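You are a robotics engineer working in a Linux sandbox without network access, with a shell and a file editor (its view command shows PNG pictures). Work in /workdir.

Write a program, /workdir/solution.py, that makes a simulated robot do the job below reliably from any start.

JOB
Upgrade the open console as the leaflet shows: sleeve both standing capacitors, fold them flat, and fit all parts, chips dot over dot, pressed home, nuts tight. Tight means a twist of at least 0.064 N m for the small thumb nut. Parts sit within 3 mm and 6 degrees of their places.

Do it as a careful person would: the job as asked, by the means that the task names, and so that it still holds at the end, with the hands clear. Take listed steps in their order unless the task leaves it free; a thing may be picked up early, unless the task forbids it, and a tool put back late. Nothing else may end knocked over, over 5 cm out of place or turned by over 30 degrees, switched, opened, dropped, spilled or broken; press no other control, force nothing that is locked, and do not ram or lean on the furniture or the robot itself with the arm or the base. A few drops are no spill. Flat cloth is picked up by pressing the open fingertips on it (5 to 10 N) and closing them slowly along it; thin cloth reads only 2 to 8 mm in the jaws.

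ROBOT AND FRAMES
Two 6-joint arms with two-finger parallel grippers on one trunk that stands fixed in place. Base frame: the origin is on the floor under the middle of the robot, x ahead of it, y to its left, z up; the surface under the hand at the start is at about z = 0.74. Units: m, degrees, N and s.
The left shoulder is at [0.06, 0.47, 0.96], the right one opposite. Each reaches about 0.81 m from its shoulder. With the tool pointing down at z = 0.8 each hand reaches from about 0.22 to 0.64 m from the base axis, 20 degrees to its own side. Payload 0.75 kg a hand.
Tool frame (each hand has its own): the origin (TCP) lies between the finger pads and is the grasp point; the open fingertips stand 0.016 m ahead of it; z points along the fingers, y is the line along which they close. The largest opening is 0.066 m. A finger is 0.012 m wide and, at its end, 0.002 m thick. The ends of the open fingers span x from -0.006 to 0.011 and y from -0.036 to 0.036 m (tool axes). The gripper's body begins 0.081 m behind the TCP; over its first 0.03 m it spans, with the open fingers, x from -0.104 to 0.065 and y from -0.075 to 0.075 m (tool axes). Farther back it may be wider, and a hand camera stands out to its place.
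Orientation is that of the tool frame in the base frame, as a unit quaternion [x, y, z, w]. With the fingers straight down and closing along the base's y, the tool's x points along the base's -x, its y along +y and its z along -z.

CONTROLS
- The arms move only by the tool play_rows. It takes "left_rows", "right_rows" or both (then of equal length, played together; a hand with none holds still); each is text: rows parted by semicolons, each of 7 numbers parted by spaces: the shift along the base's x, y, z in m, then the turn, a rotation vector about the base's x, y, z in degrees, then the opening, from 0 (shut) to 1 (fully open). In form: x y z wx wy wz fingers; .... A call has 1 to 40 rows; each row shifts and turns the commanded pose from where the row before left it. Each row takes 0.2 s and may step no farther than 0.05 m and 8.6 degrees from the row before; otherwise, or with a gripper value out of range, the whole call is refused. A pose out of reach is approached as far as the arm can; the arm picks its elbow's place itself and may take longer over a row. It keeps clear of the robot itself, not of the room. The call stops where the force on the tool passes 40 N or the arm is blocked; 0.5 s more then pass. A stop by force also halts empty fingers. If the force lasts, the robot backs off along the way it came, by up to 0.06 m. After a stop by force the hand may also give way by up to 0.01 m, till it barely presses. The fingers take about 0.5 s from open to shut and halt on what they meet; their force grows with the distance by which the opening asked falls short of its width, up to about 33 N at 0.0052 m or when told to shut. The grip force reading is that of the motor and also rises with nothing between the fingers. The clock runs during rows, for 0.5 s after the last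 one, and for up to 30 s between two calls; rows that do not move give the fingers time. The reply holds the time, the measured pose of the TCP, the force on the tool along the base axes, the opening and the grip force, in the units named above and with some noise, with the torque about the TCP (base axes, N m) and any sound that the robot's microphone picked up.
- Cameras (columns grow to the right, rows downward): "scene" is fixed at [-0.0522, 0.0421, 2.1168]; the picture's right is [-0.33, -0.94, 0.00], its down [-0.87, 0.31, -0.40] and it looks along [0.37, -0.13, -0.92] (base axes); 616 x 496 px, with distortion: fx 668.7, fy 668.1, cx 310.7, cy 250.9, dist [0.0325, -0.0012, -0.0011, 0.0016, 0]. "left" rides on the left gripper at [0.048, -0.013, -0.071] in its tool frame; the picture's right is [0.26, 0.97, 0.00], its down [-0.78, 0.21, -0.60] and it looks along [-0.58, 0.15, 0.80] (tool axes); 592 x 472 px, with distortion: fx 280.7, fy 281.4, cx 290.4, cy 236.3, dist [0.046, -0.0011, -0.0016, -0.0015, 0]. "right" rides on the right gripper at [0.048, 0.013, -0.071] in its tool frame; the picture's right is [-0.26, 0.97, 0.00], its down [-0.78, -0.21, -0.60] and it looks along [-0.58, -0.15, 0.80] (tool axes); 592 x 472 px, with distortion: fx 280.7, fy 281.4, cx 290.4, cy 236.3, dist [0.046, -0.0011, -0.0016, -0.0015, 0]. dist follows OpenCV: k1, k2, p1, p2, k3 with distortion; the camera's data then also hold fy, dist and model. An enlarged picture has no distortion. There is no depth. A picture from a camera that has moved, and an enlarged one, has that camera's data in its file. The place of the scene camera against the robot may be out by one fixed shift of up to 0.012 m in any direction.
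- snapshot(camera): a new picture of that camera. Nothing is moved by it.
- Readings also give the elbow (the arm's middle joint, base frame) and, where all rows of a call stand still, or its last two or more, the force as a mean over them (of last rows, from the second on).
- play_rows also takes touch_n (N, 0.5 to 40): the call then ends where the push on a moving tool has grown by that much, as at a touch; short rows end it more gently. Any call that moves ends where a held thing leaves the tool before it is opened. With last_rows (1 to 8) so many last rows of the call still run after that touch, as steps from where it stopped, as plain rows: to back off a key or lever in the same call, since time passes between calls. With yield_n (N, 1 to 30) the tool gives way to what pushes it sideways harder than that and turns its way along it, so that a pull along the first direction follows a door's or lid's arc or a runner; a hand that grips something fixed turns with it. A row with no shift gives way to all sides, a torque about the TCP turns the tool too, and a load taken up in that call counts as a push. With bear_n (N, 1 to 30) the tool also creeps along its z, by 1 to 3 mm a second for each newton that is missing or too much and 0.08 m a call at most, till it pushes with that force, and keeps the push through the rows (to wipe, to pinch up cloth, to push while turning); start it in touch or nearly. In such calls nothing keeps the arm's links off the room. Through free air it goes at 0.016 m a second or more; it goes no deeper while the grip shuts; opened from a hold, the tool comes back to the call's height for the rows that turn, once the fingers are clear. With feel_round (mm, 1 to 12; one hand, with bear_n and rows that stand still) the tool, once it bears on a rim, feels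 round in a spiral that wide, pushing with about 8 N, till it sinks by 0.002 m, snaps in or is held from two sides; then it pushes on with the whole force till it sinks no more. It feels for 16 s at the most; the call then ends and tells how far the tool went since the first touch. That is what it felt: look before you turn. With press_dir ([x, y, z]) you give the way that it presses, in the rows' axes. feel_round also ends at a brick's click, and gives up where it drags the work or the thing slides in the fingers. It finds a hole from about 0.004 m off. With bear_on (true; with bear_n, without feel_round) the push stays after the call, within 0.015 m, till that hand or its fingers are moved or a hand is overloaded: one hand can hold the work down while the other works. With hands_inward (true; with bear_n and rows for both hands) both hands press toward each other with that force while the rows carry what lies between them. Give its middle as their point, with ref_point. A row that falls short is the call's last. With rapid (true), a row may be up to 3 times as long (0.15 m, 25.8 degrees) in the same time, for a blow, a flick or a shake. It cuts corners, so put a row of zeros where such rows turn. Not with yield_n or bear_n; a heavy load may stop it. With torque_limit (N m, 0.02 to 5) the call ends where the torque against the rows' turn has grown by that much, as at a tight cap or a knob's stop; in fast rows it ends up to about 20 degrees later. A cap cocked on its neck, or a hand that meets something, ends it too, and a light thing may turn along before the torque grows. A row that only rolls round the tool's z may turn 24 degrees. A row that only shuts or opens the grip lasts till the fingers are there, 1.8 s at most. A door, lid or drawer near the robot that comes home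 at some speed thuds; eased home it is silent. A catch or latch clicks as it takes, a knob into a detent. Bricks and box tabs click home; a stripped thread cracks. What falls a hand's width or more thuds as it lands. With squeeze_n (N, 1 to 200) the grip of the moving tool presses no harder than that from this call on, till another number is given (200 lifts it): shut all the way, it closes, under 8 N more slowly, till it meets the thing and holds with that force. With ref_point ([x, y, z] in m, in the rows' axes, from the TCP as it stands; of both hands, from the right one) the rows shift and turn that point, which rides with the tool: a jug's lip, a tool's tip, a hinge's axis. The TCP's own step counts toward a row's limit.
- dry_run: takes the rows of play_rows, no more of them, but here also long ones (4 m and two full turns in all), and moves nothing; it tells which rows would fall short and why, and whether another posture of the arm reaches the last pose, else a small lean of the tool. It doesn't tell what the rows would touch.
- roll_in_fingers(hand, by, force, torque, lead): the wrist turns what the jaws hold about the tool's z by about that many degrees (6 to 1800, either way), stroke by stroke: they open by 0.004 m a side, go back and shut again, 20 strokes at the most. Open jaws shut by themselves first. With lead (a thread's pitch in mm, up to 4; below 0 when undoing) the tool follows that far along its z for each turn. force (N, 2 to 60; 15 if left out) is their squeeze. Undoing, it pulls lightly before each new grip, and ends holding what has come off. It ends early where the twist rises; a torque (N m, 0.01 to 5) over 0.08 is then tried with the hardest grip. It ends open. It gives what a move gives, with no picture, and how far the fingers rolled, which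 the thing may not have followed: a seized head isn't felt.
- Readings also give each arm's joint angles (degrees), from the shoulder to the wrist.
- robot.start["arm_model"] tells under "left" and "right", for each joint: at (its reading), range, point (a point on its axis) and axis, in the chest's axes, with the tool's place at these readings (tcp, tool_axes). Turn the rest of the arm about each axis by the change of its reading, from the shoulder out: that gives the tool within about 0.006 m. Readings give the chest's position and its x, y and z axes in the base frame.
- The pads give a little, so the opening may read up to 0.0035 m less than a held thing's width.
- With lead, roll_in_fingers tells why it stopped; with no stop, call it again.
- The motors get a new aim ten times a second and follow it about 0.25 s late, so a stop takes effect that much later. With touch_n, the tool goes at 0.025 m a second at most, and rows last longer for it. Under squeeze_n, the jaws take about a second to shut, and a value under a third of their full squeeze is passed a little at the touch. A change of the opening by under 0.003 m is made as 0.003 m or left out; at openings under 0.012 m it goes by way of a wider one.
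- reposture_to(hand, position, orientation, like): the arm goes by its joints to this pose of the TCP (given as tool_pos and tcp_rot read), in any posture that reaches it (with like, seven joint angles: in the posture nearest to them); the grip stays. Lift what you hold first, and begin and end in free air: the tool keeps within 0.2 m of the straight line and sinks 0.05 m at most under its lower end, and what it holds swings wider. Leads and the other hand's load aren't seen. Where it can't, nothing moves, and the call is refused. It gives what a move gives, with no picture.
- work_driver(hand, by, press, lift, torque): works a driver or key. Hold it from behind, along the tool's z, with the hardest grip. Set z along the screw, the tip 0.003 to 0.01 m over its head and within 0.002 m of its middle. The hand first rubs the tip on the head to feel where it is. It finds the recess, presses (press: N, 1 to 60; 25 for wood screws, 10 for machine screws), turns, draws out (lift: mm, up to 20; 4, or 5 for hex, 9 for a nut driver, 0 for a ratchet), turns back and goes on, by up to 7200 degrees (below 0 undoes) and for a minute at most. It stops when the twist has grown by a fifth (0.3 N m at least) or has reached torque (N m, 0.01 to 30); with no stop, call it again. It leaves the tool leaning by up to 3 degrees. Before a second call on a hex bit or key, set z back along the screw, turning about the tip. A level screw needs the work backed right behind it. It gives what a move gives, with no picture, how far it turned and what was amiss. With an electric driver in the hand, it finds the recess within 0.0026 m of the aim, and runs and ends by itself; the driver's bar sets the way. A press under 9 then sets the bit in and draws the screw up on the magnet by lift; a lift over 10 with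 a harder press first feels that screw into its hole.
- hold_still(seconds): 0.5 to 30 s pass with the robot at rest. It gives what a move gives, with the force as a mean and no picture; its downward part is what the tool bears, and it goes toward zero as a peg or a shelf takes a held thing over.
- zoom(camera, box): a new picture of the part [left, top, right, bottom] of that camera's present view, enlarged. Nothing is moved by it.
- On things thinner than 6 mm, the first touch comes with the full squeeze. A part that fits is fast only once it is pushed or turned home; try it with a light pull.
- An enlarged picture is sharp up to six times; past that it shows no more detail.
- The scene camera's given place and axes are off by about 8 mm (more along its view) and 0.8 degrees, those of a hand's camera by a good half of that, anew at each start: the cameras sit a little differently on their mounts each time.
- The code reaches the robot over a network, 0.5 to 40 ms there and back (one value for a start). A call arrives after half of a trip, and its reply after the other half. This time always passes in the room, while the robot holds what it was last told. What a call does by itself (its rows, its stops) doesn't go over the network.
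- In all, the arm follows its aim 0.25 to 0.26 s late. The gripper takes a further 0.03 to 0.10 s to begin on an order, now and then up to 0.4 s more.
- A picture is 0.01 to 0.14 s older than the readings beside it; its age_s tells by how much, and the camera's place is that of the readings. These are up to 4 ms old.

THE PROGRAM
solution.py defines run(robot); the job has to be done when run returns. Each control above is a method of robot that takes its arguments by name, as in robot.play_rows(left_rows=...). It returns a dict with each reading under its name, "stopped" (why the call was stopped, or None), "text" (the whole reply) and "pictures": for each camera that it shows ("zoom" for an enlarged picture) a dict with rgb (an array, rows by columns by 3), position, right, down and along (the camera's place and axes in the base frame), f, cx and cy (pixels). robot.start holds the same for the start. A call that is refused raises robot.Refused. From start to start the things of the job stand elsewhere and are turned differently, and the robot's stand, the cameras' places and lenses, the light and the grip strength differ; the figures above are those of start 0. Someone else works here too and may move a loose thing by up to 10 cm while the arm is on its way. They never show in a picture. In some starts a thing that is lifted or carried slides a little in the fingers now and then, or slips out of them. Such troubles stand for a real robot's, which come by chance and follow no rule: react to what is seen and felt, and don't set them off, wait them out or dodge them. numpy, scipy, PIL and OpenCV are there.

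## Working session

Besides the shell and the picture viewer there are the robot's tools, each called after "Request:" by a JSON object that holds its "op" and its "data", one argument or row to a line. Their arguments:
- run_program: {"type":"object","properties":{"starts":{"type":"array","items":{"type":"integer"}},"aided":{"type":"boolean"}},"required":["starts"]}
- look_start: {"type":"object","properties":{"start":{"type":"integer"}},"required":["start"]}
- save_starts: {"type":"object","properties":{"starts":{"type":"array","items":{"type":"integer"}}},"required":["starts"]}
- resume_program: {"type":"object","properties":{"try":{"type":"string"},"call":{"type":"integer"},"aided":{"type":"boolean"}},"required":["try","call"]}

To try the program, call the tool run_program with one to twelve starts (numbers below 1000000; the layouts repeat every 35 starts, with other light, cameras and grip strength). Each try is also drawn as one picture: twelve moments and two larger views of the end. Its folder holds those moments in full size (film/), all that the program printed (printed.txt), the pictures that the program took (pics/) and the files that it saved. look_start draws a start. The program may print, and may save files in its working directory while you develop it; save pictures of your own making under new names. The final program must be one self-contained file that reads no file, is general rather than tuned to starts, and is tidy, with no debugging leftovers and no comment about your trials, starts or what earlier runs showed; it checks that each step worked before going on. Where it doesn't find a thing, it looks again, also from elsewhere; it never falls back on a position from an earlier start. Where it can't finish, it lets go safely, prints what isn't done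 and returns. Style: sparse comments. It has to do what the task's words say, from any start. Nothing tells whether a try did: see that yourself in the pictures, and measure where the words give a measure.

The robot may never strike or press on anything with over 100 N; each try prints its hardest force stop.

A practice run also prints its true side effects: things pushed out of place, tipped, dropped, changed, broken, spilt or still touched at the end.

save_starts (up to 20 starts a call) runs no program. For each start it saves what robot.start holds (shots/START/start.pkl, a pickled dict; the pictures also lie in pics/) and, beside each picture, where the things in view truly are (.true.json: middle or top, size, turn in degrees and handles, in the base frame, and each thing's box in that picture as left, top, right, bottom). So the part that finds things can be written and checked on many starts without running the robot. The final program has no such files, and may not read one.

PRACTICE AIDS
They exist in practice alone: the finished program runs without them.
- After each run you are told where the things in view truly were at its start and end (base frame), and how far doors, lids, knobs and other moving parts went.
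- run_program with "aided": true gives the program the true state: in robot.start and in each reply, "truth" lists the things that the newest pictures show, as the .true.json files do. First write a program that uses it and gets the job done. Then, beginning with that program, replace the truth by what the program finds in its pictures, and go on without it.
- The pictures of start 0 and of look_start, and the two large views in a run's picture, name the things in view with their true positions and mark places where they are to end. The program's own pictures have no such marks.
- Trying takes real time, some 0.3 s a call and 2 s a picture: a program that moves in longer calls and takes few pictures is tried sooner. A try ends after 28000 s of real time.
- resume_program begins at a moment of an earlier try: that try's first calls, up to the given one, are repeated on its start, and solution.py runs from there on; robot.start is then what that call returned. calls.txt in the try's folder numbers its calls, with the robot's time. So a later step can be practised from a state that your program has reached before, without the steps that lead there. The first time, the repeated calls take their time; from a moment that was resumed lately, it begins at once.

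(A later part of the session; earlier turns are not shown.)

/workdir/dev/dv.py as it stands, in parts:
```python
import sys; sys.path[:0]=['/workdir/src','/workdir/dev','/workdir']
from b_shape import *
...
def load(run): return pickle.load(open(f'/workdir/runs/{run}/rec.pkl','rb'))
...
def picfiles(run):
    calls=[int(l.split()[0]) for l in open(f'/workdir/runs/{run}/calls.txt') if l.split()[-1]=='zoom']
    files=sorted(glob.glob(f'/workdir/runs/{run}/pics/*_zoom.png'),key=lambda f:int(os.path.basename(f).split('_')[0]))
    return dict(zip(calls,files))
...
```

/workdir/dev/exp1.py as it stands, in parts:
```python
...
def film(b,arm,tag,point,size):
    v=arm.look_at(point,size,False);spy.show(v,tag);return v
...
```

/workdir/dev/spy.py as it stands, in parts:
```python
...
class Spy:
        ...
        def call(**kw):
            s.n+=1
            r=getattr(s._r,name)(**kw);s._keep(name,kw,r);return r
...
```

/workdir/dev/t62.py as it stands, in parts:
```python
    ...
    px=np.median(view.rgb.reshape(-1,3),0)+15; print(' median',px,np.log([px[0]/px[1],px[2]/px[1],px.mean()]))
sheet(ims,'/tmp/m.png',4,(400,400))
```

Request:
{"op": "run_program", "data": {
  "starts": [400,403,406,409,412,414,418,421,424,427,430,433]
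}}

```text
start 400: the program ran to its end; ended at 1933 s after 1298 calls; force stops 0; side effects: none; picture: runs/022_start400/film.png
truly, at the start (base frame, m): open console middle [0.475, -0.05, 0.766], turned -90.0 degrees; shrink sleeve middle [0.559, 0.153, 0.749], turned -10.0 degrees; shrink sleeve middle [0.361, 0.222, 0.749], turned -3.0 degrees; nylon spacer middle [0.327, -0.071, 0.751], turned -25.0 degrees; heat sink middle [0.278, -0.041, 0.752], turned 88.0 degrees; cartridge guide middle [0.555, -0.26, 0.758], turned -90.0 degrees; static memory chip middle [0.317, 0.153, 0.752], turned -57.0 degrees; static memory chip middle [0.288, 0.293, 0.744], turned 89.0 degrees; boot chip middle [0.414, 0.337, 0.744], turned 161.0 degrees; upgrade card middle [0.363, -0.264, 0.754], turned -20.0 degrees; small thumb nut middle [0.509, -0.289, 0.751], turned 27.0 degrees; small thumb nut middle [0.294, -0.381, 0.747], turned 9.0 degrees; graphics chip middle [0.273, -0.164, 0.744], turned 64.0 degrees; modulator lid middle [0.52, 0.245, 0.757], turned -90.0 degrees; jack block middle [0.476, -0.431, 0.753], turned 90.0 degrees; standing blue capacitor middle [0.477, 0.034, 0.785], turned to 0.0 degrees (shut 0.0, open 90.0)
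truly, at the end (base frame, m): open console middle [0.466, -0.062, 0.766], turned -91.0 degrees; shrink sleeve middle [0.451, 0.023, 0.772], turned 89.0 degrees; shrink sleeve middle [0.451, -0.009, 0.772], turned -91.0 degrees; nylon spacer middle [0.463, -0.041, 0.771], turned -59.0 degrees; heat sink middle [0.525, -0.01, 0.78], turned -91.0 degrees; cartridge guide middle [0.522, -0.086, 0.778], turned -91.0 degrees; static memory chip middle [0.41, -0.031, 0.77], turned -91.0 degrees; static memory chip middle [0.411, 0.023, 0.77], turned -90.0 degrees; boot chip middle [0.41, -0.089, 0.77], turned -91.0 degrees; upgrade card middle [0.462, -0.086, 0.774], turned -91.0 degrees; small thumb nut middle [0.461, -0.131, 0.785], turned 75.0 degrees; small thumb nut middle [0.462, -0.041, 0.785], turned -138.0 degrees; graphics chip middle [0.462, -0.086, 0.783], turned -91.0 degrees; modulator lid middle [0.509, 0.04, 0.784], turned -91.0 degrees; jack block middle [0.504, -0.171, 0.781], turned -91.0 degrees
truly, parts that move: standing blue capacitor turns from 0 (shut) to 90 (open) degrees: 0 at the start, -4.9 to 90 on the way, 90 at the end; standing brown capacitor turns from 0 (shut) to 90 (open) degrees: 0 at the start, -10 to 90 on the way, 90 at the end
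  372 s  The sleeve is fitted.
  435 s  The sleeve is fitted.
  645 s  The boot chip is fitted.
  807 s  The memory chip is fitted.
  969 s  The memory chip is fitted.
 1021 s  The spacer is fitted.
 1112 s  The spacer is fitted.
 1159 s  The upgrade card is fitted.
 1359 s  The thumb nut is fitted.
 1367 s  Held up: the thumb nut does not lie as it seemed to
 1429 s  Held up: stopped in row 36 (right hand): the held thing left the tool; the commanded pose is now the measured one
 1626 s  The thumb nut is fitted.
 1688 s  The graphics chip is fitted.
 1730 s  The modulator lid is fitted.
 1795 s  The heat sink is fitted.
 1880 s  The jack block is fitted.
 1922 s  The cartridge guide is fitted.
The console is upgraded.

start 403: the program ran to its end; ended at 1429 s after 994 calls; force stops 0; side effects: none; picture: runs/022_start403/film.png
truly, at the start (base frame, m): open console middle [0.472, -0.022, 0.766], turned 95.0 degrees; shrink sleeve middle [0.276, 0.055, 0.744], turned 75.0 degrees; shrink sleeve middle [0.621, 0.196, 0.744], turned 97.0 degrees; nylon spacer middle [0.325, -0.097, 0.751], turned 151.0 degrees; nylon spacer middle [0.293, -0.286, 0.746], turned 28.0 degrees; heat sink middle [0.544, 0.159, 0.757], turned 109.0 degrees; cartridge guide middle [0.555, -0.26, 0.758], turned -90.0 degrees; static memory chip middle [0.43, 0.15, 0.757], turned -90.0 degrees; static memory chip middle [0.405, 0.297, 0.752], turned 146.0 degrees; boot chip middle [0.373, 0.215, 0.751], turned 108.0 degrees; upgrade card middle [0.388, -0.277, 0.758], turned 170.0 degrees; small thumb nut middle [0.355, -0.326, 0.751], turned -90.0 degrees; small thumb nut middle [0.509, -0.457, 0.747], turned -166.0 degrees; graphics chip middle [0.49,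 -0.255, 0.757], turned -90.0 degrees; modulator lid middle [0.52, 0.245, 0.757], turned -90.0 degrees; jack block middle [0.398, -0.464, 0.753], turned -11.0 degrees
truly, at the end (base frame, m): open console middle [0.468, -0.018, 0.766], turned 96.0 degrees; shrink sleeve middle [0.49, -0.068, 0.772], turned -84.0 degrees; shrink sleeve middle [0.492, -0.1, 0.772], turned 96.0 degrees; nylon spacer middle [0.464, 0.052, 0.771], turned -176.0 degrees; heat sink middle [0.416, -0.076, 0.78], turned 96.0 degrees; cartridge guide middle [0.41, 0.0, 0.778], turned -84.0 degrees; static memory chip middle [0.527, -0.042, 0.77], turned 96.0 degrees; static memory chip middle [0.533, -0.096, 0.77], turned 96.0 degrees; boot chip middle [0.521, 0.015, 0.77], turned 96.0 degrees; upgrade card middle [0.469, 0.007, 0.774], turned 96.0 degrees; small thumb nut middle [0.474, -0.038, 0.785], turned -98.0 degrees; small thumb nut middle [0.465, 0.052, 0.785], turned -9.0 degrees; graphics chip middle [0.469, 0.007, 0.783], turned 96.0 degrees; modulator lid middle [0.437, -0.124, 0.784], turned -84.0 degrees
  276 s  The sleeve is fitted.
  332 s  The sleeve is fitted.
  443 s  The boot chip is fitted.
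  554 s  The memory chip is fitted.
  595 s  The memory chip is fitted.
  648 s  The spacer is fitted.
  706 s  The spacer is fitted.
  753 s  The upgrade card is fitted.
  935 s  The thumb nut is fitted.
 1138 s  The thumb nut is fitted.
 1185 s  The graphics chip is fitted.
 1231 s  The modulator lid is fitted.
 1284 s  The heat sink is fitted.
 1368 s  The jack block is fitted.
 1417 s  The cartridge guide is fitted.
The console is upgraded.

start 406: the program ran to its end; ended at 1611 s after 1048 calls; force stops 0; side effects: none; picture: runs/022_start406/film.png
truly, at the start (base frame, m): open console middle [0.475, -0.05, 0.766], turned -90.0 degrees; shrink sleeve middle [0.401, 0.163, 0.749], turned -6.0 degrees; shrink sleeve middle [0.521, 0.32, 0.744], turned 171.0 degrees; nylon spacer middle [0.287, 0.01, 0.746], turned 111.0 degrees; nylon spacer middle [0.59, -0.313, 0.751], turned 136.0 degrees; heat sink middle [0.587, 0.156, 0.757], turned -100.0 degrees; cartridge guide middle [0.555, -0.26, 0.758], turned -90.0 degrees; static memory chip middle [0.29, 0.13, 0.744], turned -114.0 degrees; static memory chip middle [0.408, 0.293, 0.749], turned 1.0 degrees; boot chip middle [0.583, 0.3, 0.752], turned -14.0 degrees; upgrade card middle [0.42, -0.285, 0.761], turned -90.0 degrees; small thumb nut middle [0.343, -0.288, 0.751], turned -99.0 degrees; small thumb nut middle [0.385, -0.418, 0.747], turned -103.0 degrees; graphics chip middle [0.49, -0.255, 0.757], turned -90.0 degrees; modulator lid middle [0.52, 0.245, 0.757], turned -90.0 degrees; jack block middle [0.288, -0.428, 0.749], turned -91.0 degrees
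truly, at the end (base frame, m): open console middle [0.47, -0.053, 0.766], turned -90.0 degrees; shrink sleeve middle [0.455, 0.031, 0.772], turned -90.0 degrees; shrink sleeve middle [0.455, -0.001, 0.772], turned -90.0 degrees; nylon spacer middle [0.466, -0.033, 0.771], turned 29.0 degrees; heat sink middle [0.528, -0.001, 0.78], turned -90.0 degrees; cartridge guide middle [0.526, -0.077, 0.778], turned -90.0 degrees; static memory chip middle [0.414, 0.031, 0.77], turned -90.0 degrees; static memory chip middle [0.414, -0.023, 0.77], turned -90.0 degrees; boot chip middle [0.414, -0.081, 0.77], turned -90.0 degrees; upgrade card middle [0.466, -0.078, 0.774], turned -90.0 degrees; small thumb nut middle [0.466, -0.033, 0.785], turned 47.0 degrees; small thumb nut middle [0.466, -0.123, 0.785], turned -14.0 degrees; graphics chip middle [0.466, -0.078, 0.783], turned -90.0 degrees; modulator lid middle [0.512, 0.049, 0.784], turned -90.0 degrees; jack block middle [0.51, -0.162, 0.781], turned -90.0 degrees
  401 s  The sleeve is fitted.
  513 s  The sleeve is fitted.
  642 s  The boot chip is fitted.
  687 s  The memory chip is fitted.
  728 s  The memory chip is fitted.
  782 s  The spacer is fitted.
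  839 s  The spacer is fitted.
  886 s  The upgrade card is fitted.
  893 s  Held up: the thumb nut does not lie as it seemed to
 1130 s  The thumb nut is fitted.
 1326 s  The thumb nut is fitted.
 1369 s  The graphics chip is fitted.
 1418 s  The modulator lid is fitted.
 1495 s  The heat sink is fitted.
 1547 s  The jack block is fitted.
 1599 s  The cartridge guide is fitted.
The console is upgraded.

start 409: the program ran to its end; ended at 1587 s after 1079 calls; force stops 0; side effects: none; picture: runs/022_start409/film.png
truly, at the start (base frame, m): open console middle [0.475, -0.05, 0.766], turned -90.0 degrees; shrink sleeve middle [0.281, 0.124, 0.744], turned -130.0 degrees; shrink sleeve middle [0.31, 0.32, 0.744], turned 18.0 degrees; nylon spacer middle [0.342, -0.157, 0.751], turned -24.0 degrees; nylon spacer middle [0.381, -0.291, 0.751], turned -89.0 degrees; heat sink middle [0.28, -0.04, 0.752], turned -73.0 degrees; cartridge guide middle [0.567, -0.283, 0.758], turned 132.0 degrees; static memory chip middle [0.317, 0.164, 0.752], turned 122.0 degrees; static memory chip middle [0.389, 0.303, 0.752], turned -6.0 degrees; boot chip middle [0.447, 0.308, 0.755], turned 29.0 degrees; upgrade card middle [0.312, -0.264, 0.759], turned 120.0 degrees; small thumb nut middle [0.51, -0.304, 0.751], turned -15.0 degrees; small thumb nut middle [0.454, -0.376, 0.751], turned 23.0 degrees; graphics chip middle [0.49, -0.255, 0.757], turned -90.0 degrees; modulator lid middle [0.52, 0.245, 0.757], turned -90.0 degrees; jack block middle [0.404, -0.465, 0.753], turned 48.0 degrees
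truly, at the end (base frame, m): open console middle [0.472, -0.052, 0.766], turned -90.0 degrees; shrink sleeve middle [0.457, 0.032, 0.772], turned -90.0 degrees; shrink sleeve middle [0.457, 0.0, 0.772], turned -90.0 degrees; nylon spacer middle [0.468, -0.032, 0.771], turned -113.0 degrees; heat sink middle [0.53, 0.0, 0.78], turned 91.0 degrees; cartridge guide middle [0.528, -0.075, 0.778], turned -90.0 degrees; static memory chip middle [0.416, -0.022, 0.77], turned -90.0 degrees; static memory chip middle [0.416, 0.032, 0.77], turned -89.0 degrees; boot chip middle [0.416, -0.08, 0.77], turned -90.0 degrees; upgrade card middle [0.468, -0.077, 0.774], turned -90.0 degrees; small thumb nut middle [0.469, -0.122, 0.785], turned 31.0 degrees; small thumb nut middle [0.468, -0.032, 0.785], turned 59.0 degrees; graphics chip middle [0.468, -0.077, 0.783], turned -90.0 degrees; modulator lid middle [0.514, 0.05, 0.784], turned 91.0 degrees; jack block middle [0.513, -0.161, 0.781], turned -90.0 degrees
  366 s  The sleeve is fitted.
  427 s  The sleeve is fitted.
  468 s  Held up: the boot chip does not lie as it seemed to
  547 s  The boot chip is fitted.
  556 s  Held up: the memory chip does not lie as it seemed to
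  631 s  The memory chip is fitted.
  698 s  The memory chip is fitted.
  750 s  The spacer is fitted.
  797 s  The spacer is fitted.
  851 s  The upgrade card is fitted.
 1041 s  The thumb nut is fitted.
 1240 s  The thumb nut is fitted.
 1281 s  The graphics chip is fitted.
 1329 s  The modulator lid is fitted.
 1468 s  The heat sink is fitted.
 1525 s  The jack block is fitted.
 1575 s  The cartridge guide is fitted.
The console is upgraded.

start 412: the program ran to its end; ended at 1531 s after 1062 calls; force stops 0; side effects: none; picture: runs/022_start412/film.png
truly, at the start (base frame, m): open console middle [0.475, -0.05, 0.766], turned -90.0 degrees; shrink sleeve middle [0.282, 0.147, 0.744], turned -40.0 degrees; shrink sleeve middle [0.322, 0.256, 0.749], turned -4.0 degrees; nylon spacer middle [0.584, -0.108, 0.751], turned -72.0 degrees; nylon spacer middle [0.513, -0.326, 0.751], turned 48.0 degrees; heat sink middle [0.568, 0.147, 0.757], turned 147.0 degrees; cartridge guide middle [0.555, -0.26, 0.758], turned -90.0 degrees; static memory chip middle [0.507, 0.158, 0.749], turned -50.0 degrees; static memory chip middle [0.356, 0.223, 0.752], turned -42.0 degrees; boot chip middle [0.568, 0.321, 0.748], turned 168.0 degrees; upgrade card middle [0.42, -0.285, 0.761], turned -90.0 degrees; small thumb nut middle [0.293, -0.278, 0.747], turned 103.0 degrees; small thumb nut middle [0.357, -0.474, 0.747], turned 166.0 degrees; graphics chip middle [0.278, -0.212, 0.744], turned 71.0 degrees; modulator lid middle [0.52, 0.245, 0.757], turned -90.0 degrees; jack block middle [0.549, -0.438, 0.749], turned -61.0 degrees
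truly, at the end (base frame, m): open console middle [0.472, -0.052, 0.766], turned -90.0 degrees; shrink sleeve middle [0.455, 0.032, 0.772], turned -90.0 degrees; shrink sleeve middle [0.454, 0.0, 0.772], turned -90.0 degrees; nylon spacer middle [0.468, -0.032, 0.771], turned 17.0 degrees; heat sink middle [0.53, -0.001, 0.78], turned 90.0 degrees; cartridge guide middle [0.528, -0.076, 0.778], turned -90.0 degrees; static memory chip middle [0.416, -0.022, 0.77], turned -90.0 degrees; static memory chip middle [0.416, 0.032, 0.77], turned -90.0 degrees; boot chip middle [0.416, -0.08, 0.77], turned -90.0 degrees; upgrade card middle [0.468, -0.077, 0.774], turned -90.0 degrees; small thumb nut middle [0.468, -0.032, 0.785], turned -73.0 degrees; small thumb nut middle [0.467, -0.122, 0.785], turned -17.0 degrees; graphics chip middle [0.468, -0.077, 0.783], turned -90.0 degrees; modulator lid middle [0.514, 0.05, 0.784], turned 90.0 degrees; jack block middle [0.511, -0.161, 0.781], turned -90.0 degrees
  264 s  The sleeve is fitted.
  333 s  The sleeve is fitted.
  564 s  The boot chip is fitted.
  632 s  The memory chip is fitted.
  699 s  The memory chip is fitted.
  750 s  The spacer is fitted.
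  798 s  The spacer is fitted.
  845 s  The upgrade card is fitted.
 1031 s  The thumb nut is fitted.
 1235 s  The thumb nut is fitted.
 1300 s  The graphics chip is fitted.
 1347 s  The modulator lid is fitted.
 1402 s  The heat sink is fitted.
 1471 s  The jack block is fitted.
 1519 s  The cartridge guide is fitted.
The console is upgraded.

start 414: the program ran to its end; ended at 1783 s after 1201 calls; force stops 1, the hardest at 40 N; side effects: none; picture: runs/022_start414/film.png
truly, at the start (base frame, m): open console middle [0.458, -0.076, 0.766], turned 8.0 degrees; shrink sleeve middle [0.265, 0.03, 0.744], turned 175.0 degrees; shrink sleeve middle [0.561, 0.287, 0.749], turned -93.0 degrees; nylon spacer middle [0.343, 0.076, 0.751], turned 87.0 degrees; heat sink middle [0.531, 0.133, 0.757], turned 161.0 degrees; cartridge guide middle [0.564, -0.268, 0.758], turned -104.0 degrees; static memory chip middle [0.597, 0.14, 0.752], turned 96.0 degrees; static memory chip middle [0.355, 0.373, 0.744], turned 167.0 degrees; boot chip middle [0.359, 0.288, 0.749], turned 159.0 degrees; upgrade card middle [0.312, -0.326, 0.759], turned 1.0 degrees; small thumb nut middle [0.477, -0.312, 0.751], turned -80.0 degrees; small thumb nut middle [0.418, -0.396, 0.751], turned 164.0 degrees; graphics chip middle [0.325, -0.247, 0.749], turned 76.0 degrees; modulator lid middle [0.52, 0.245, 0.757], turned -90.0 degrees; jack block middle [0.267, -0.402, 0.753], turned 77.0 degrees; standing blue capacitor middle [0.375, -0.086, 0.785], turned to 0.0 degrees (shut 0.0, open 90.0)
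truly, at the end (base frame, m): open console middle [0.449, -0.087, 0.766], turned 4.0 degrees; nylon spacer middle [0.429, -0.092, 0.771], turned 167.0 degrees; heat sink middle [0.393, -0.033, 0.78], turned -176.0 degrees; cartridge guide middle [0.469, -0.03, 0.778], turned -176.0 degrees; static memory chip middle [0.369, -0.148, 0.77], turned 4.0 degrees; static memory chip middle [0.423, -0.145, 0.77], turned 4.0 degrees; boot chip middle [0.48, -0.141, 0.77], turned 3.0 degrees; upgrade card middle [0.474, -0.089, 0.774], turned 4.0 degrees; small thumb nut middle [0.429, -0.092, 0.785], turned -40.0 degrees; small thumb nut middle [0.519, -0.086, 0.785], turned -26.0 degrees; graphics chip middle [0.474, -0.089, 0.783], turned 4.0 degrees; jack block middle [0.555, -0.04, 0.781], turned 4.0 degrees; standing blue capacitor middle [0.366, -0.103, 0.773], turned to 90.0 degrees (shut 0.0, open 90.0); standing brown capacitor middle [0.398, -0.101, 0.773], turned to 90.0 degrees (shut 0.0, open 90.0)
truly, parts that move: standing blue capacitor turns from 0 (shut) to 90 (open) degrees: 0 at the start, 0 to 90 on the way, 90 at the end; standing brown capacitor turns from 0 (shut) to 90 (open) degrees: 0 at the start, -1.1 to 90 on the way, 90 at the end
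  395 s  The sleeve is fitted.
  463 s  The sleeve is fitted.
  594 s  The boot chip is fitted.
  707 s  The memory chip is fitted.
  774 s  The memory chip is fitted.
  822 s  The spacer is fitted.
  917 s  The spacer is fitted.
  962 s  The upgrade card is fitted.
 1158 s  The thumb nut is fitted.
 1191 s  Held up: stopped in row 2 (right hand): the force on the tool passed its limit at 40 N (the readings are from after the stop); the commanded pose is now the measured one
 1415 s  The thumb nut is fitted.
 1461 s  The graphics chip is fitted.
 1507 s  The modulator lid is fitted.
 1607 s  The heat sink is fitted.
 1720 s  The jack block is fitted.
 1771 s  The cartridge guide is fitted.
The console is upgraded.

start 418: the program ran to its end; ended at 1907 s after 1257 calls; force stops 0; side effects: none; picture: runs/022_start418/film.png
truly, at the start (base frame, m): open console middle [0.475, -0.05, 0.766], turned -90.0 degrees; shrink sleeve middle [0.281, 0.088, 0.744], turned 178.0 degrees; shrink sleeve middle [0.445, 0.322, 0.744], turned -174.0 degrees; nylon spacer middle [0.585, -0.204, 0.751], turned 83.0 degrees; nylon spacer middle [0.352, -0.316, 0.751], turned -122.0 degrees; heat sink middle [0.282, 0.176, 0.752], turned 113.0 degrees; cartridge guide middle [0.523, -0.286, 0.758], turned -90.0 degrees; static memory chip middle [0.508, 0.14, 0.749], turned 122.0 degrees; static memory chip middle [0.281, 0.252, 0.744], turned -50.0 degrees; boot chip middle [0.634, 0.245, 0.744], turned 102.0 degrees; upgrade card middle [0.42, -0.285, 0.761], turned -90.0 degrees; small thumb nut middle [0.279, -0.328, 0.747], turned 177.0 degrees; small thumb nut middle [0.287, -0.361, 0.747], turned -79.0 degrees; graphics chip middle [0.49,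 -0.255, 0.757], turned -90.0 degrees; modulator lid middle [0.52, 0.245, 0.757], turned -90.0 degrees; jack block middle [0.497, -0.394, 0.756], turned 102.0 degrees
truly, at the end (base frame, m): open console middle [0.473, -0.049, 0.766], turned -89.0 degrees; shrink sleeve middle [0.455, 0.003, 0.772], turned -89.0 degrees; shrink sleeve middle [0.456, 0.035, 0.772], turned -89.0 degrees; heat sink middle [0.53, 0.004, 0.78], turned -90.0 degrees; cartridge guide middle [0.529, -0.072, 0.778], turned -90.0 degrees; static memory chip middle [0.416, -0.019, 0.77], turned -89.0 degrees; static memory chip middle [0.416, 0.035, 0.77], turned -89.0 degrees; boot chip middle [0.417, -0.077, 0.77], turned -89.0 degrees; upgrade card middle [0.469, -0.074, 0.774], turned -89.0 degrees; small thumb nut middle [0.469, -0.119, 0.785], turned 63.0 degrees; small thumb nut middle [0.469, -0.029, 0.785], turned 135.0 degrees; graphics chip middle [0.469, -0.074, 0.783], turned -89.0 degrees; modulator lid middle [0.514, 0.054, 0.784], turned 91.0 degrees; jack block middle [0.514, -0.157, 0.781], turned -89.0 degrees
  356 s  The sleeve is fitted.
  443 s  Held up: the sleeve does not go in
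  534 s  The sleeve is fitted.
  625 s  Held up: the boot chip does not lie as it seemed to
  761 s  The boot chip is fitted.
  838 s  The memory chip is fitted.
  901 s  Held up: the memory chip lies the other way round
 1002 s  The memory chip is fitted.
 1057 s  The spacer is fitted.
 1106 s  The spacer is fitted.
 1150 s  Held up: stopped in row 5 (right hand): the held thing left the tool; the commanded pose is now the measured one
 1157 s  The upgrade card is fitted.
 1357 s  The thumb nut is fitted.
 1631 s  The thumb nut is fitted.
 1691 s  The graphics chip is fitted.
 1741 s  The modulator lid is fitted.
 1800 s  The heat sink is fitted.
 1853 s  The jack block is fitted.
 1896 s  The cartridge guide is fitted.
The console is upgraded.

start 421: the program ran to its end; ended at 1573 s after 1049 calls; force stops 0; side effects: none; picture: runs/022_start421/film.png
truly, at the start (base frame, m): open console middle [0.475, -0.05, 0.766], turned -90.0 degrees; shrink sleeve middle [0.583, 0.131, 0.749], turned 0.0 degrees; shrink sleeve middle [0.326, 0.247, 0.749], turned -9.0 degrees; nylon spacer middle [0.368, -0.084, 0.751], turned 176.0 degrees; nylon spacer middle [0.342, -0.296, 0.751], turned -4.0 degrees; heat sink middle [0.583, 0.162, 0.757], turned -30.0 degrees; cartridge guide middle [0.555, -0.26, 0.758], turned -90.0 degrees; static memory chip middle [0.269, 0.07, 0.744], turned 153.0 degrees; static memory chip middle [0.295, 0.297, 0.748], turned 99.0 degrees; boot chip middle [0.367, 0.338, 0.744], turned 30.0 degrees; upgrade card middle [0.415, -0.329, 0.758], turned 74.0 degrees; small thumb nut middle [0.328, -0.26, 0.751], turned -107.0 degrees; small thumb nut middle [0.453, -0.479, 0.747], turned -61.0 degrees; graphics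 chip middle [0.49, -0.255, 0.757], turned -90.0 degrees; modulator lid middle [0.52, 0.245, 0.757], turned -90.0 degrees; jack block middle [0.572, -0.375, 0.758], turned -49.0 degrees
truly, at the end (base frame, m): open console middle [0.473, -0.052, 0.766], turned -90.0 degrees; shrink sleeve middle [0.457, 0.0, 0.772], turned 90.0 degrees; shrink sleeve middle [0.457, 0.032, 0.772], turned -90.0 degrees; nylon spacer middle [0.469, -0.121, 0.771], turned 145.0 degrees; heat sink middle [0.531, 0.0, 0.78], turned -90.0 degrees; cartridge guide middle [0.529, -0.075, 0.778], turned -90.0 degrees; static memory chip middle [0.417, -0.022, 0.77], turned -90.0 degrees; static memory chip middle [0.417, 0.032, 0.77], turned -90.0 degrees; boot chip middle [0.417, -0.08, 0.77], turned -90.0 degrees; upgrade card middle [0.469, -0.077, 0.774], turned -90.0 degrees; small thumb nut middle [0.469, -0.032, 0.785], turned -96.0 degrees; small thumb nut middle [0.469, -0.122, 0.785], turned 31.0 degrees; graphics chip middle [0.469, -0.077, 0.783], turned -90.0 degrees; modulator lid middle [0.515, 0.05, 0.784], turned 90.0 degrees; jack block middle [0.513, -0.161, 0.781], turned -90.0 degrees
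  272 s  The sleeve is fitted.
  329 s  The sleeve is fitted.
  425 s  Held up: the boot chip does not lie as it seemed to
  533 s  The boot chip is fitted.
  546 s  Held up: out of reach
  640 s  The memory chip is fitted.
  760 s  The memory chip is fitted.
  812 s  The spacer is fitted.
  857 s  The spacer is fitted.
  909 s  The upgrade card is fitted.
 1098 s  The thumb nut is fitted.
 1296 s  The thumb nut is fitted.
 1336 s  The graphics chip is fitted.
 1382 s  The modulator lid is fitted.
 1467 s  The heat sink is fitted.
 1516 s  The jack block is fitted.
 1562 s  The cartridge guide is fitted.
The console is upgraded.

start 424: the program ran to its end; ended at 2959 s after 2015 calls; force stops 0; side effects: none; picture: runs/022_start424/film.png
truly, at the start (base frame, m): open console middle [0.472, -0.07, 0.766], turned 95.0 degrees; shrink sleeve middle [0.295, 0.104, 0.744], turned -94.0 degrees; shrink sleeve middle [0.358, 0.232, 0.749], turned 17.0 degrees; nylon spacer middle [0.323, 0.025, 0.751], turned 3.0 degrees; heat sink middle [0.584, 0.105, 0.757], turned 85.0 degrees; cartridge guide middle [0.555, -0.31, 0.758], turned -90.0 degrees; static memory chip middle [0.486, 0.114, 0.749], turned 163.0 degrees; static memory chip middle [0.279, 0.248, 0.744], turned 63.0 degrees; boot chip middle [0.571, 0.29, 0.744], turned -159.0 degrees; upgrade card middle [0.453, -0.314, 0.753], turned 107.0 degrees; small thumb nut middle [0.295, -0.38, 0.747], turned 88.0 degrees; small thumb nut middle [0.529, -0.48, 0.747], turned 177.0 degrees; modulator lid middle [0.52, 0.195, 0.757], turned -90.0 degrees; jack block middle [0.464, -0.42, 0.758], turned -149.0 degrees; standing blue capacitor middle [0.477, -0.154, 0.785], turned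 to 0.0 degrees (shut 0.0, open 90.0); standing brown capacitor middle [0.474, -0.122, 0.785], turned to 0.0 degrees (shut 0.0, open 90.0)
truly, at the end (base frame, m): open console middle [0.463, -0.073, 0.766], turned 95.0 degrees; shrink sleeve middle [0.486, -0.155, 0.772], turned -85.0 degrees; shrink sleeve middle [0.483, -0.123, 0.772], turned 95.0 degrees; nylon spacer middle [0.469, -0.092, 0.771], turned -1.0 degrees; heat sink middle [0.41, -0.129, 0.78], turned 95.0 degrees; cartridge guide middle [0.406, -0.053, 0.778], turned 95.0 degrees; static memory chip middle [0.521, -0.098, 0.77], turned 94.0 degrees; static memory chip middle [0.526, -0.152, 0.77], turned 95.0 degrees; boot chip middle [0.517, -0.04, 0.77], turned 95.0 degrees; upgrade card middle [0.465, -0.047, 0.774], turned 95.0 degrees; small thumb nut middle [0.469, -0.092, 0.785], turned -122.0 degrees; small thumb nut middle [0.462, -0.003, 0.787], turned -128.0 degrees; graphics chip middle [0.465, -0.047, 0.783], turned 95.0 degrees; modulator lid middle [0.52, 0.196, 0.757], turned -90.0 degrees; jack block middle [0.415, 0.033, 0.781], turned 95.0 degrees
truly, parts that move: standing blue capacitor turns from 0 (shut) to 90 (open) degrees: 0 at the start, -3 to 90 on the way, 90 at the end; standing brown capacitor turns from 0 (shut) to 90 (open) degrees: 0 at the start, -6.2 to 90 on the way, 90 at the end
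  400 s  The sleeve is fitted.
  472 s  The sleeve is fitted.
  618 s  Held up: the boot chip lies the other way round
  697 s  The boot chip is fitted.
  830 s  The memory chip is fitted.
 1025 s  The memory chip is fitted.
 1074 s  The spacer is fitted.
 1126 s  The spacer is fitted.
 1167 s  The upgrade card is fitted.
 1364 s  The thumb nut is fitted.
 1468 s  Held up: stopped in row 3 (right hand): the held thing left the tool; the commanded pose is now the measured one
 1601 s  Held up: the console is not where it was
 1648 s  The thumb nut is fitted.
 1715 s  The graphics chip is fitted.
 2271 s  Held up: no modulator lid was found
 2271 s  The modulator lid is not fitted.
 2318 s  The heat sink is fitted.
 2398 s  The jack block is fitted.
 2444 s  The cartridge guide is fitted.
 2952 s  Held up: no modulator lid was found
 2952 s  The modulator lid is not fitted.
Not done: fit the modulator lid

start 427: the program ran to its end; ended at 1593 s after 1059 calls; force stops 0; side effects: none; picture: runs/022_start427/film.png
truly, at the start (base frame, m): open console middle [0.475, -0.05, 0.766], turned -90.0 degrees; shrink sleeve middle [0.268, -0.06, 0.744], turned 108.0 degrees; shrink sleeve middle [0.548, 0.176, 0.749], turned -10.0 degrees; nylon spacer middle [0.331, 0.033, 0.751], turned 100.0 degrees; nylon spacer middle [0.595, -0.28, 0.751], turned -52.0 degrees; heat sink middle [0.492, 0.133, 0.757], turned -127.0 degrees; cartridge guide middle [0.555, -0.26, 0.758], turned -90.0 degrees; static memory chip middle [0.403, 0.146, 0.749], turned 72.0 degrees; static memory chip middle [0.345, 0.209, 0.749], turned -25.0 degrees; boot chip middle [0.614, 0.216, 0.748], turned 76.0 degrees; upgrade card middle [0.444, -0.274, 0.753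], turned -90.0 degrees; small thumb nut middle [0.36, -0.271, 0.751], turned 71.0 degrees; small thumb nut middle [0.469, -0.468, 0.747], turned -162.0 degrees; graphics chip middle [0.49, -0.255, 0.757], turned -90.0 degrees; modulator lid middle [0.52, 0.245, 0.757], turned -90.0 degrees; jack block middle [0.41, -0.373, 0.758], turned 48.0 degrees
truly, at the end (base frame, m): open console middle [0.472, -0.052, 0.766], turned -90.0 degrees; shrink sleeve middle [0.456, 0.032, 0.772], turned -90.0 degrees; shrink sleeve middle [0.455, 0.0, 0.772], turned -90.0 degrees; nylon spacer middle [0.468, -0.032, 0.771], turned 41.0 degrees; nylon spacer middle [0.468, -0.121, 0.771], turned -179.0 degrees; heat sink middle [0.53, 0.0, 0.78], turned -90.0 degrees; cartridge guide middle [0.529, -0.075, 0.778], turned -90.0 degrees; static memory chip middle [0.416, -0.022, 0.77], turned -89.0 degrees; static memory chip middle [0.416, 0.032, 0.77], turned -90.0 degrees; boot chip middle [0.416, -0.08, 0.77], turned -90.0 degrees; upgrade card middle [0.468, -0.077, 0.774], turned -90.0 degrees; small thumb nut middle [0.468, -0.032, 0.785], turned 30.0 degrees; small thumb nut middle [0.468, -0.122, 0.785], turned -104.0 degrees; graphics chip middle [0.468, -0.077, 0.783], turned -89.0 degrees; modulator lid middle [0.514, 0.05, 0.784], turned -90.0 degrees; jack block middle [0.513, -0.161, 0.781], turned -90.0 degrees
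  263 s  The sleeve is fitted.
  324 s  The sleeve is fitted.
  417 s  Held up: the boot chip does not lie as it seemed to
  556 s  The boot chip is fitted.
  678 s  The memory chip is fitted.
  768 s  The memory chip is fitted.
  820 s  The spacer is fitted.
  875 s  The spacer is fitted.
  924 s  The upgrade card is fitted.
 1123 s  The thumb nut is fitted.
 1323 s  The thumb nut is fitted.
 1365 s  The graphics chip is fitted.
 1419 s  The modulator lid is fitted.
 1426 s  Held up: the heat sink does not lie as it seemed to
 1487 s  The heat sink is fitted.
 1539 s  The jack block is fitted.
 1581 s  The cartridge guide is fitted.
The console is upgraded.

start 430: the program ran to its end; ended at 1707 s after 1216 calls; force stops 0; side effects: none; picture: runs/022_start430/film.png
truly, at the start (base frame, m): open console middle [0.525, -0.05, 0.766], turned -90.0 degrees; shrink sleeve middle [0.331, 0.012, 0.744], turned -43.0 degrees; shrink sleeve middle [0.643, 0.187, 0.749], turned -10.0 degrees; nylon spacer middle [0.403, -0.122, 0.751], turned -8.0 degrees; nylon spacer middle [0.518, -0.323, 0.751], turned 77.0 degrees; heat sink middle [0.32, 0.083, 0.752], turned -10.0 degrees; cartridge guide middle [0.605, -0.26, 0.758], turned -90.0 degrees; static memory chip middle [0.324, 0.164, 0.744], turned 64.0 degrees; static memory chip middle [0.537, 0.172, 0.749], turned 76.0 degrees; boot chip middle [0.41, 0.199, 0.749], turned 22.0 degrees; upgrade card middle [0.47, -0.285, 0.761], turned -90.0 degrees; small thumb nut middle [0.371, -0.26, 0.751], turned -89.0 degrees; small thumb nut middle [0.496, -0.456, 0.747], turned 43.0 degrees; graphics chip middle [0.547, -0.232, 0.756], turned 26.0 degrees; modulator lid middle [0.57, 0.245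, 0.757], turned -90.0 degrees; jack block middle [0.633, -0.353, 0.759], turned 84.0 degrees
truly, at the end (base frame, m): open console middle [0.498, -0.07, 0.766], turned -90.0 degrees; shrink sleeve middle [0.484, 0.014, 0.772], turned -90.0 degrees; shrink sleeve middle [0.483, -0.018, 0.772], turned -90.0 degrees; nylon spacer middle [0.494, -0.139, 0.771], turned -19.0 degrees; heat sink middle [0.556, -0.018, 0.78], turned -90.0 degrees; cartridge guide middle [0.554, -0.094, 0.778], turned -90.0 degrees; static memory chip middle [0.442, 0.015, 0.77], turned -90.0 degrees; static memory chip middle [0.442, -0.039, 0.77], turned -91.0 degrees; boot chip middle [0.442, -0.097, 0.77], turned -90.0 degrees; upgrade card middle [0.494, -0.095, 0.774], turned -90.0 degrees; small thumb nut middle [0.493, -0.14, 0.785], turned 120.0 degrees; small thumb nut middle [0.494, -0.05, 0.785], turned 70.0 degrees; graphics chip middle [0.494, -0.095, 0.783], turned -90.0 degrees; modulator lid middle [0.541, 0.032, 0.784], turned -90.0 degrees; jack block middle [0.537, -0.179, 0.781], turned -90.0 degrees
  356 s  The sleeve is fitted.
  479 s  The sleeve is fitted.
  584 s  The boot chip is fitted.
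  659 s  The memory chip is fitted.
  704 s  The memory chip is fitted.
  755 s  The spacer is fitted.
  803 s  The spacer is fitted.
  849 s  The upgrade card is fitted.
 1012 s  Held up: the thumb nut does not go in
 1228 s  The thumb nut is fitted.
 1421 s  The thumb nut is fitted.
 1425 s  Held up: the graphics chip does not lie as it seemed to
 1480 s  The graphics chip is fitted.
 1525 s  The modulator lid is fitted.
 1536 s  Held up: the heat sink does not lie as it seemed to
 1597 s  The heat sink is fitted.
 1656 s  The jack block is fitted.
 1696 s  The cartridge guide is fitted.
The console is upgraded.

start 433: the program ran to its end; ended at 1818 s after 1233 calls; force stops 0; side effects: none; picture: runs/022_start433/film.png
truly, at the start (base frame, m): open console middle [0.475, -0.05, 0.766], turned -90.0 degrees; shrink sleeve middle [0.291, 0.144, 0.744], turned 56.0 degrees; shrink sleeve middle [0.29, 0.242, 0.744], turned 21.0 degrees; nylon spacer middle [0.345, -0.003, 0.751], turned -64.0 degrees; nylon spacer middle [0.347, -0.324, 0.751], turned 38.0 degrees; heat sink middle [0.281, 0.103, 0.752], turned 7.0 degrees; cartridge guide middle [0.561, -0.313, 0.758], turned -69.0 degrees; static memory chip middle [0.503, 0.15, 0.749], turned -34.0 degrees; static memory chip middle [0.343, 0.207, 0.749], turned 47.0 degrees; boot chip middle [0.459, 0.342, 0.744], turned -131.0 degrees; upgrade card middle [0.42, -0.285, 0.761], turned -90.0 degrees; small thumb nut middle [0.515, -0.323, 0.751], turned 38.0 degrees; small thumb nut middle [0.356, -0.469, 0.747], turned -88.0 degrees; graphics chip middle [0.333, -0.258, 0.75], turned -137.0 degrees; modulator lid middle [0.52, 0.245, 0.757], turned -90.0 degrees; jack block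 middle [0.442, -0.406, 0.764], turned 156.0 degrees
truly, at the end (base frame, m): open console middle [0.474, -0.052, 0.766], turned -90.0 degrees; shrink sleeve middle [0.459, 0.0, 0.772], turned -90.0 degrees; shrink sleeve middle [0.458, 0.032, 0.772], turned -90.0 degrees; nylon spacer middle [0.47, -0.121, 0.771], turned -91.0 degrees; heat sink middle [0.532, 0.001, 0.78], turned -90.0 degrees; cartridge guide middle [0.53, -0.076, 0.778], turned 90.0 degrees; static memory chip middle [0.417, 0.032, 0.77], turned -90.0 degrees; static memory chip middle [0.418, -0.022, 0.77], turned -90.0 degrees; boot chip middle [0.418, -0.08, 0.77], turned -90.0 degrees; upgrade card middle [0.47, -0.077, 0.774], turned -90.0 degrees; small thumb nut middle [0.47, -0.032, 0.785], turned 15.0 degrees; small thumb nut middle [0.47, -0.122, 0.785], turned -15.0 degrees; graphics chip middle [0.47, -0.076, 0.784], turned -90.0 degrees; modulator lid middle [0.515, 0.051, 0.784], turned -89.0 degrees; jack block middle [0.514, -0.16, 0.781], turned -90.0 degrees
  376 s  The sleeve is fitted.
  476 s  The sleeve is fitted.
  577 s  The boot chip is fitted.
  627 s  The memory chip is fitted.
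  691 s  The memory chip is fitted.
  746 s  The spacer is fitted.
  794 s  The spacer is fitted.
  842 s  The upgrade card is fitted.
 1042 s  The thumb nut is fitted.
 1249 s  The thumb nut is fitted.
 1287 s  The graphics chip is fitted.
 1333 s  The modulator lid is fitted.
 1706 s  The heat sink is fitted.
 1755 s  The jack block is fitted.
 1806 s  The cartridge guide is fitted.
The console is upgraded.
```

```bash
cd /workdir; cp solution.py old/solution_022.py; ls runs/022_start424 runs/022_start424/film; python3 -c "
import cv2;print(cv2.imread('runs/022_start424/film.png').shape)"
```

```text
runs/022_start424:
calls.txt
film
film.png
pics
printed.txt
solution.py

runs/022_start424/film:
00_0s.png
01_54s.png
02_119s.png
03_281s.png
04_460s.png
05_707s.png
06_979s.png
07_1211s.png
08_1492s.png
09_2041s.png
10_2515s.png
11_2959s.png
(1000, 1280, 3)
```

View /workdir/runs/022_start424/film.png

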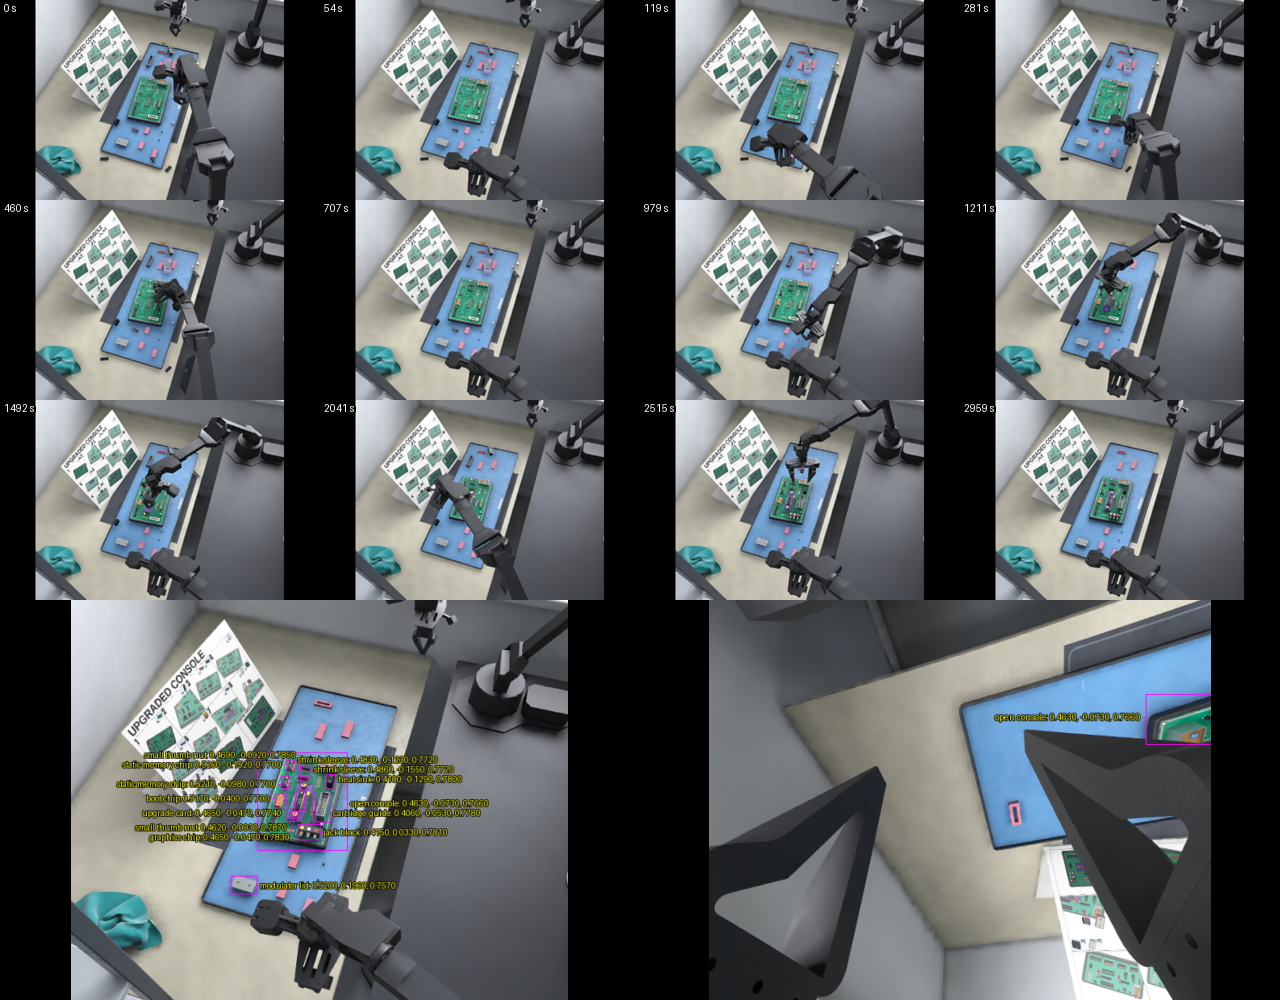

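```bash
cd /workdir; R=runs/022_start424; ls $R/pics | head -5; ls $R/pics | wc -l; awk '$2>1440 && $2<1790 && $4=="zoom"{printf "%s:%s ",$1,$2}' $R/calls.txt; echo; sed -n 25,45p dev/dv.py; cat $R/pics/$(ls $R/pics | grep json | sed -n 50p)
```

```text
000_left.json
000_left.png
000_right.json
000_right.png
000_scene.json
954
941:1446.8 950:1462.7 959:1474.0 962:1480.4 970:1489.6 973:1493.4 976:1497.3 979:1500.5 983:1519.8 986:1524.0 995:1537.7 996:1538.0 999:1540.2 1000:1540.5 1018:1570.3 1027:1585.0 1035:1598.7 1042:1606.8 1045:1612.2 1074:1656.0 1077:1661.0 1085:1672.3 1086:1672.7 1089:1676.0 1090:1676.3 1107:1695.5 1110:1701.2 1125:1725.4 1128:1732.4 1132:1743.8 1135:1747.2 1138:1750.7 1141:1755.0 1144:1757.9 1147:1761.5 1150:1765.2 1153:1768.5 1156:1772.5 1159:1775.7 1162:1779.3 1165:1783.0 1168:1788.5 
def stream(path):
    out=[];f=open(path,'rb')
    while True:
        try: out.append(pickle.load(f))
        except EOFError: return out
def replies(run): return stream(f'/workdir/runs/{run}/replies.pkl')
def views(run): return stream(f'/workdir/runs/{run}/views.pkl')
import glob,functools,os
@functools.lru_cache(None)
def picfiles(run):
    calls=[int(l.split()[0]) for l in open(f'/workdir/runs/{run}/calls.txt') if l.split()[-1]=='zoom']
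    files=sorted(glob.glob(f'/workdir/runs/{run}/pics/*_zoom.png'),key=lambda f:int(os.path.basename(f).split('_')[0]))
    return dict(zip(calls,files))
def view_of(run,d):
    from c_hand import block_fingers
    rgb=cv2.imread(picfiles(run)[d['n']])[...,::-1]
    v=View(dict(rgb=np.ascontiguousarray(rgb),f=d['f'],cx=d['cx'],cy=d['cy']),d['cam']);block_fingers(v,d['mount'],d['gap']);v.n=d['n'];return v
{"position": [0.4782, -0.0215, 0.9014], "right": [-0.8746, -0.4849, -0.0063], "down": [-0.4594, 0.8241, 0.3314], "along": [-0.1555, 0.2927, -0.9435], "f": 553.2, "cx": 304.5, "cy": 331.8, "age_s": 0.049}
```

```bash
cd /workdir; cat > dev/pz.py <<'E'
"""pz.py RUN cols scale call...  or  RUN cols scale @x,y,z : pictures of a final run"""
import sys; sys.path[:0]=['/workdir/dev','/workdir/src']
from dv import *
import json
run,cols,sc=sys.argv[1],int(sys.argv[2]),float(sys.argv[3]);P=picfiles(run);ims=[]
sel=[]
for a in sys.argv[4:]:
    if a[0]=='@':
        p=np.array(a[1:].split(',')[:3],float)/1000
        for n,f in P.items():
            j=json.load(open(f[:-3]+'json'));d=p-j['position'];z=d@j['along']
            u=d@j['right']/z*j['f']+j['cx'];v=d@j['down']/z*j['f']+j['cy']
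            if z>0 and 60<u<530 and 60<v<410 and j['f']/z>800: sel.append(n)
    elif '-' in a: lo,hi=map(int,a.split('-'));sel+=[n for n in P if lo<=n<=hi]
    else: sel.append(int(a))
print(sel)
for n in sel[:24]:
    im=cv2.resize(cv2.imread(P[n]),None,fx=sc,fy=sc,interpolation=cv2.INTER_AREA);im=cv2.resize(im,(int(592*sc),int(472*sc)));cv2.putText(im,str(n),(4,16),0,.6,(0,255,255),2);ims.append(im)
ims+=[ims[0]*0]*(-len(ims)%cols)
cv2.imwrite('/tmp/m.png',np.vstack([np.hstack(ims[i:i+cols]) for i in range(0,len(ims),cols)]))
E
python3 dev/pz.py 022_start424 4 0.6 @520,196,757
```

```text
[31, 62, 68, 74, 77, 215, 219, 241, 246, 1125, 1128, 1211, 1214, 1217, 1220, 1223, 1314, 1326, 1329, 1332, 1335, 1338, 1475, 1478, 1481, 1484, 1728, 1731, 1734, 1737, 1825, 1837, 1840, 1843, 1846, 1849, 1852, 1989, 1992, 1995, 1998, 2001]
```

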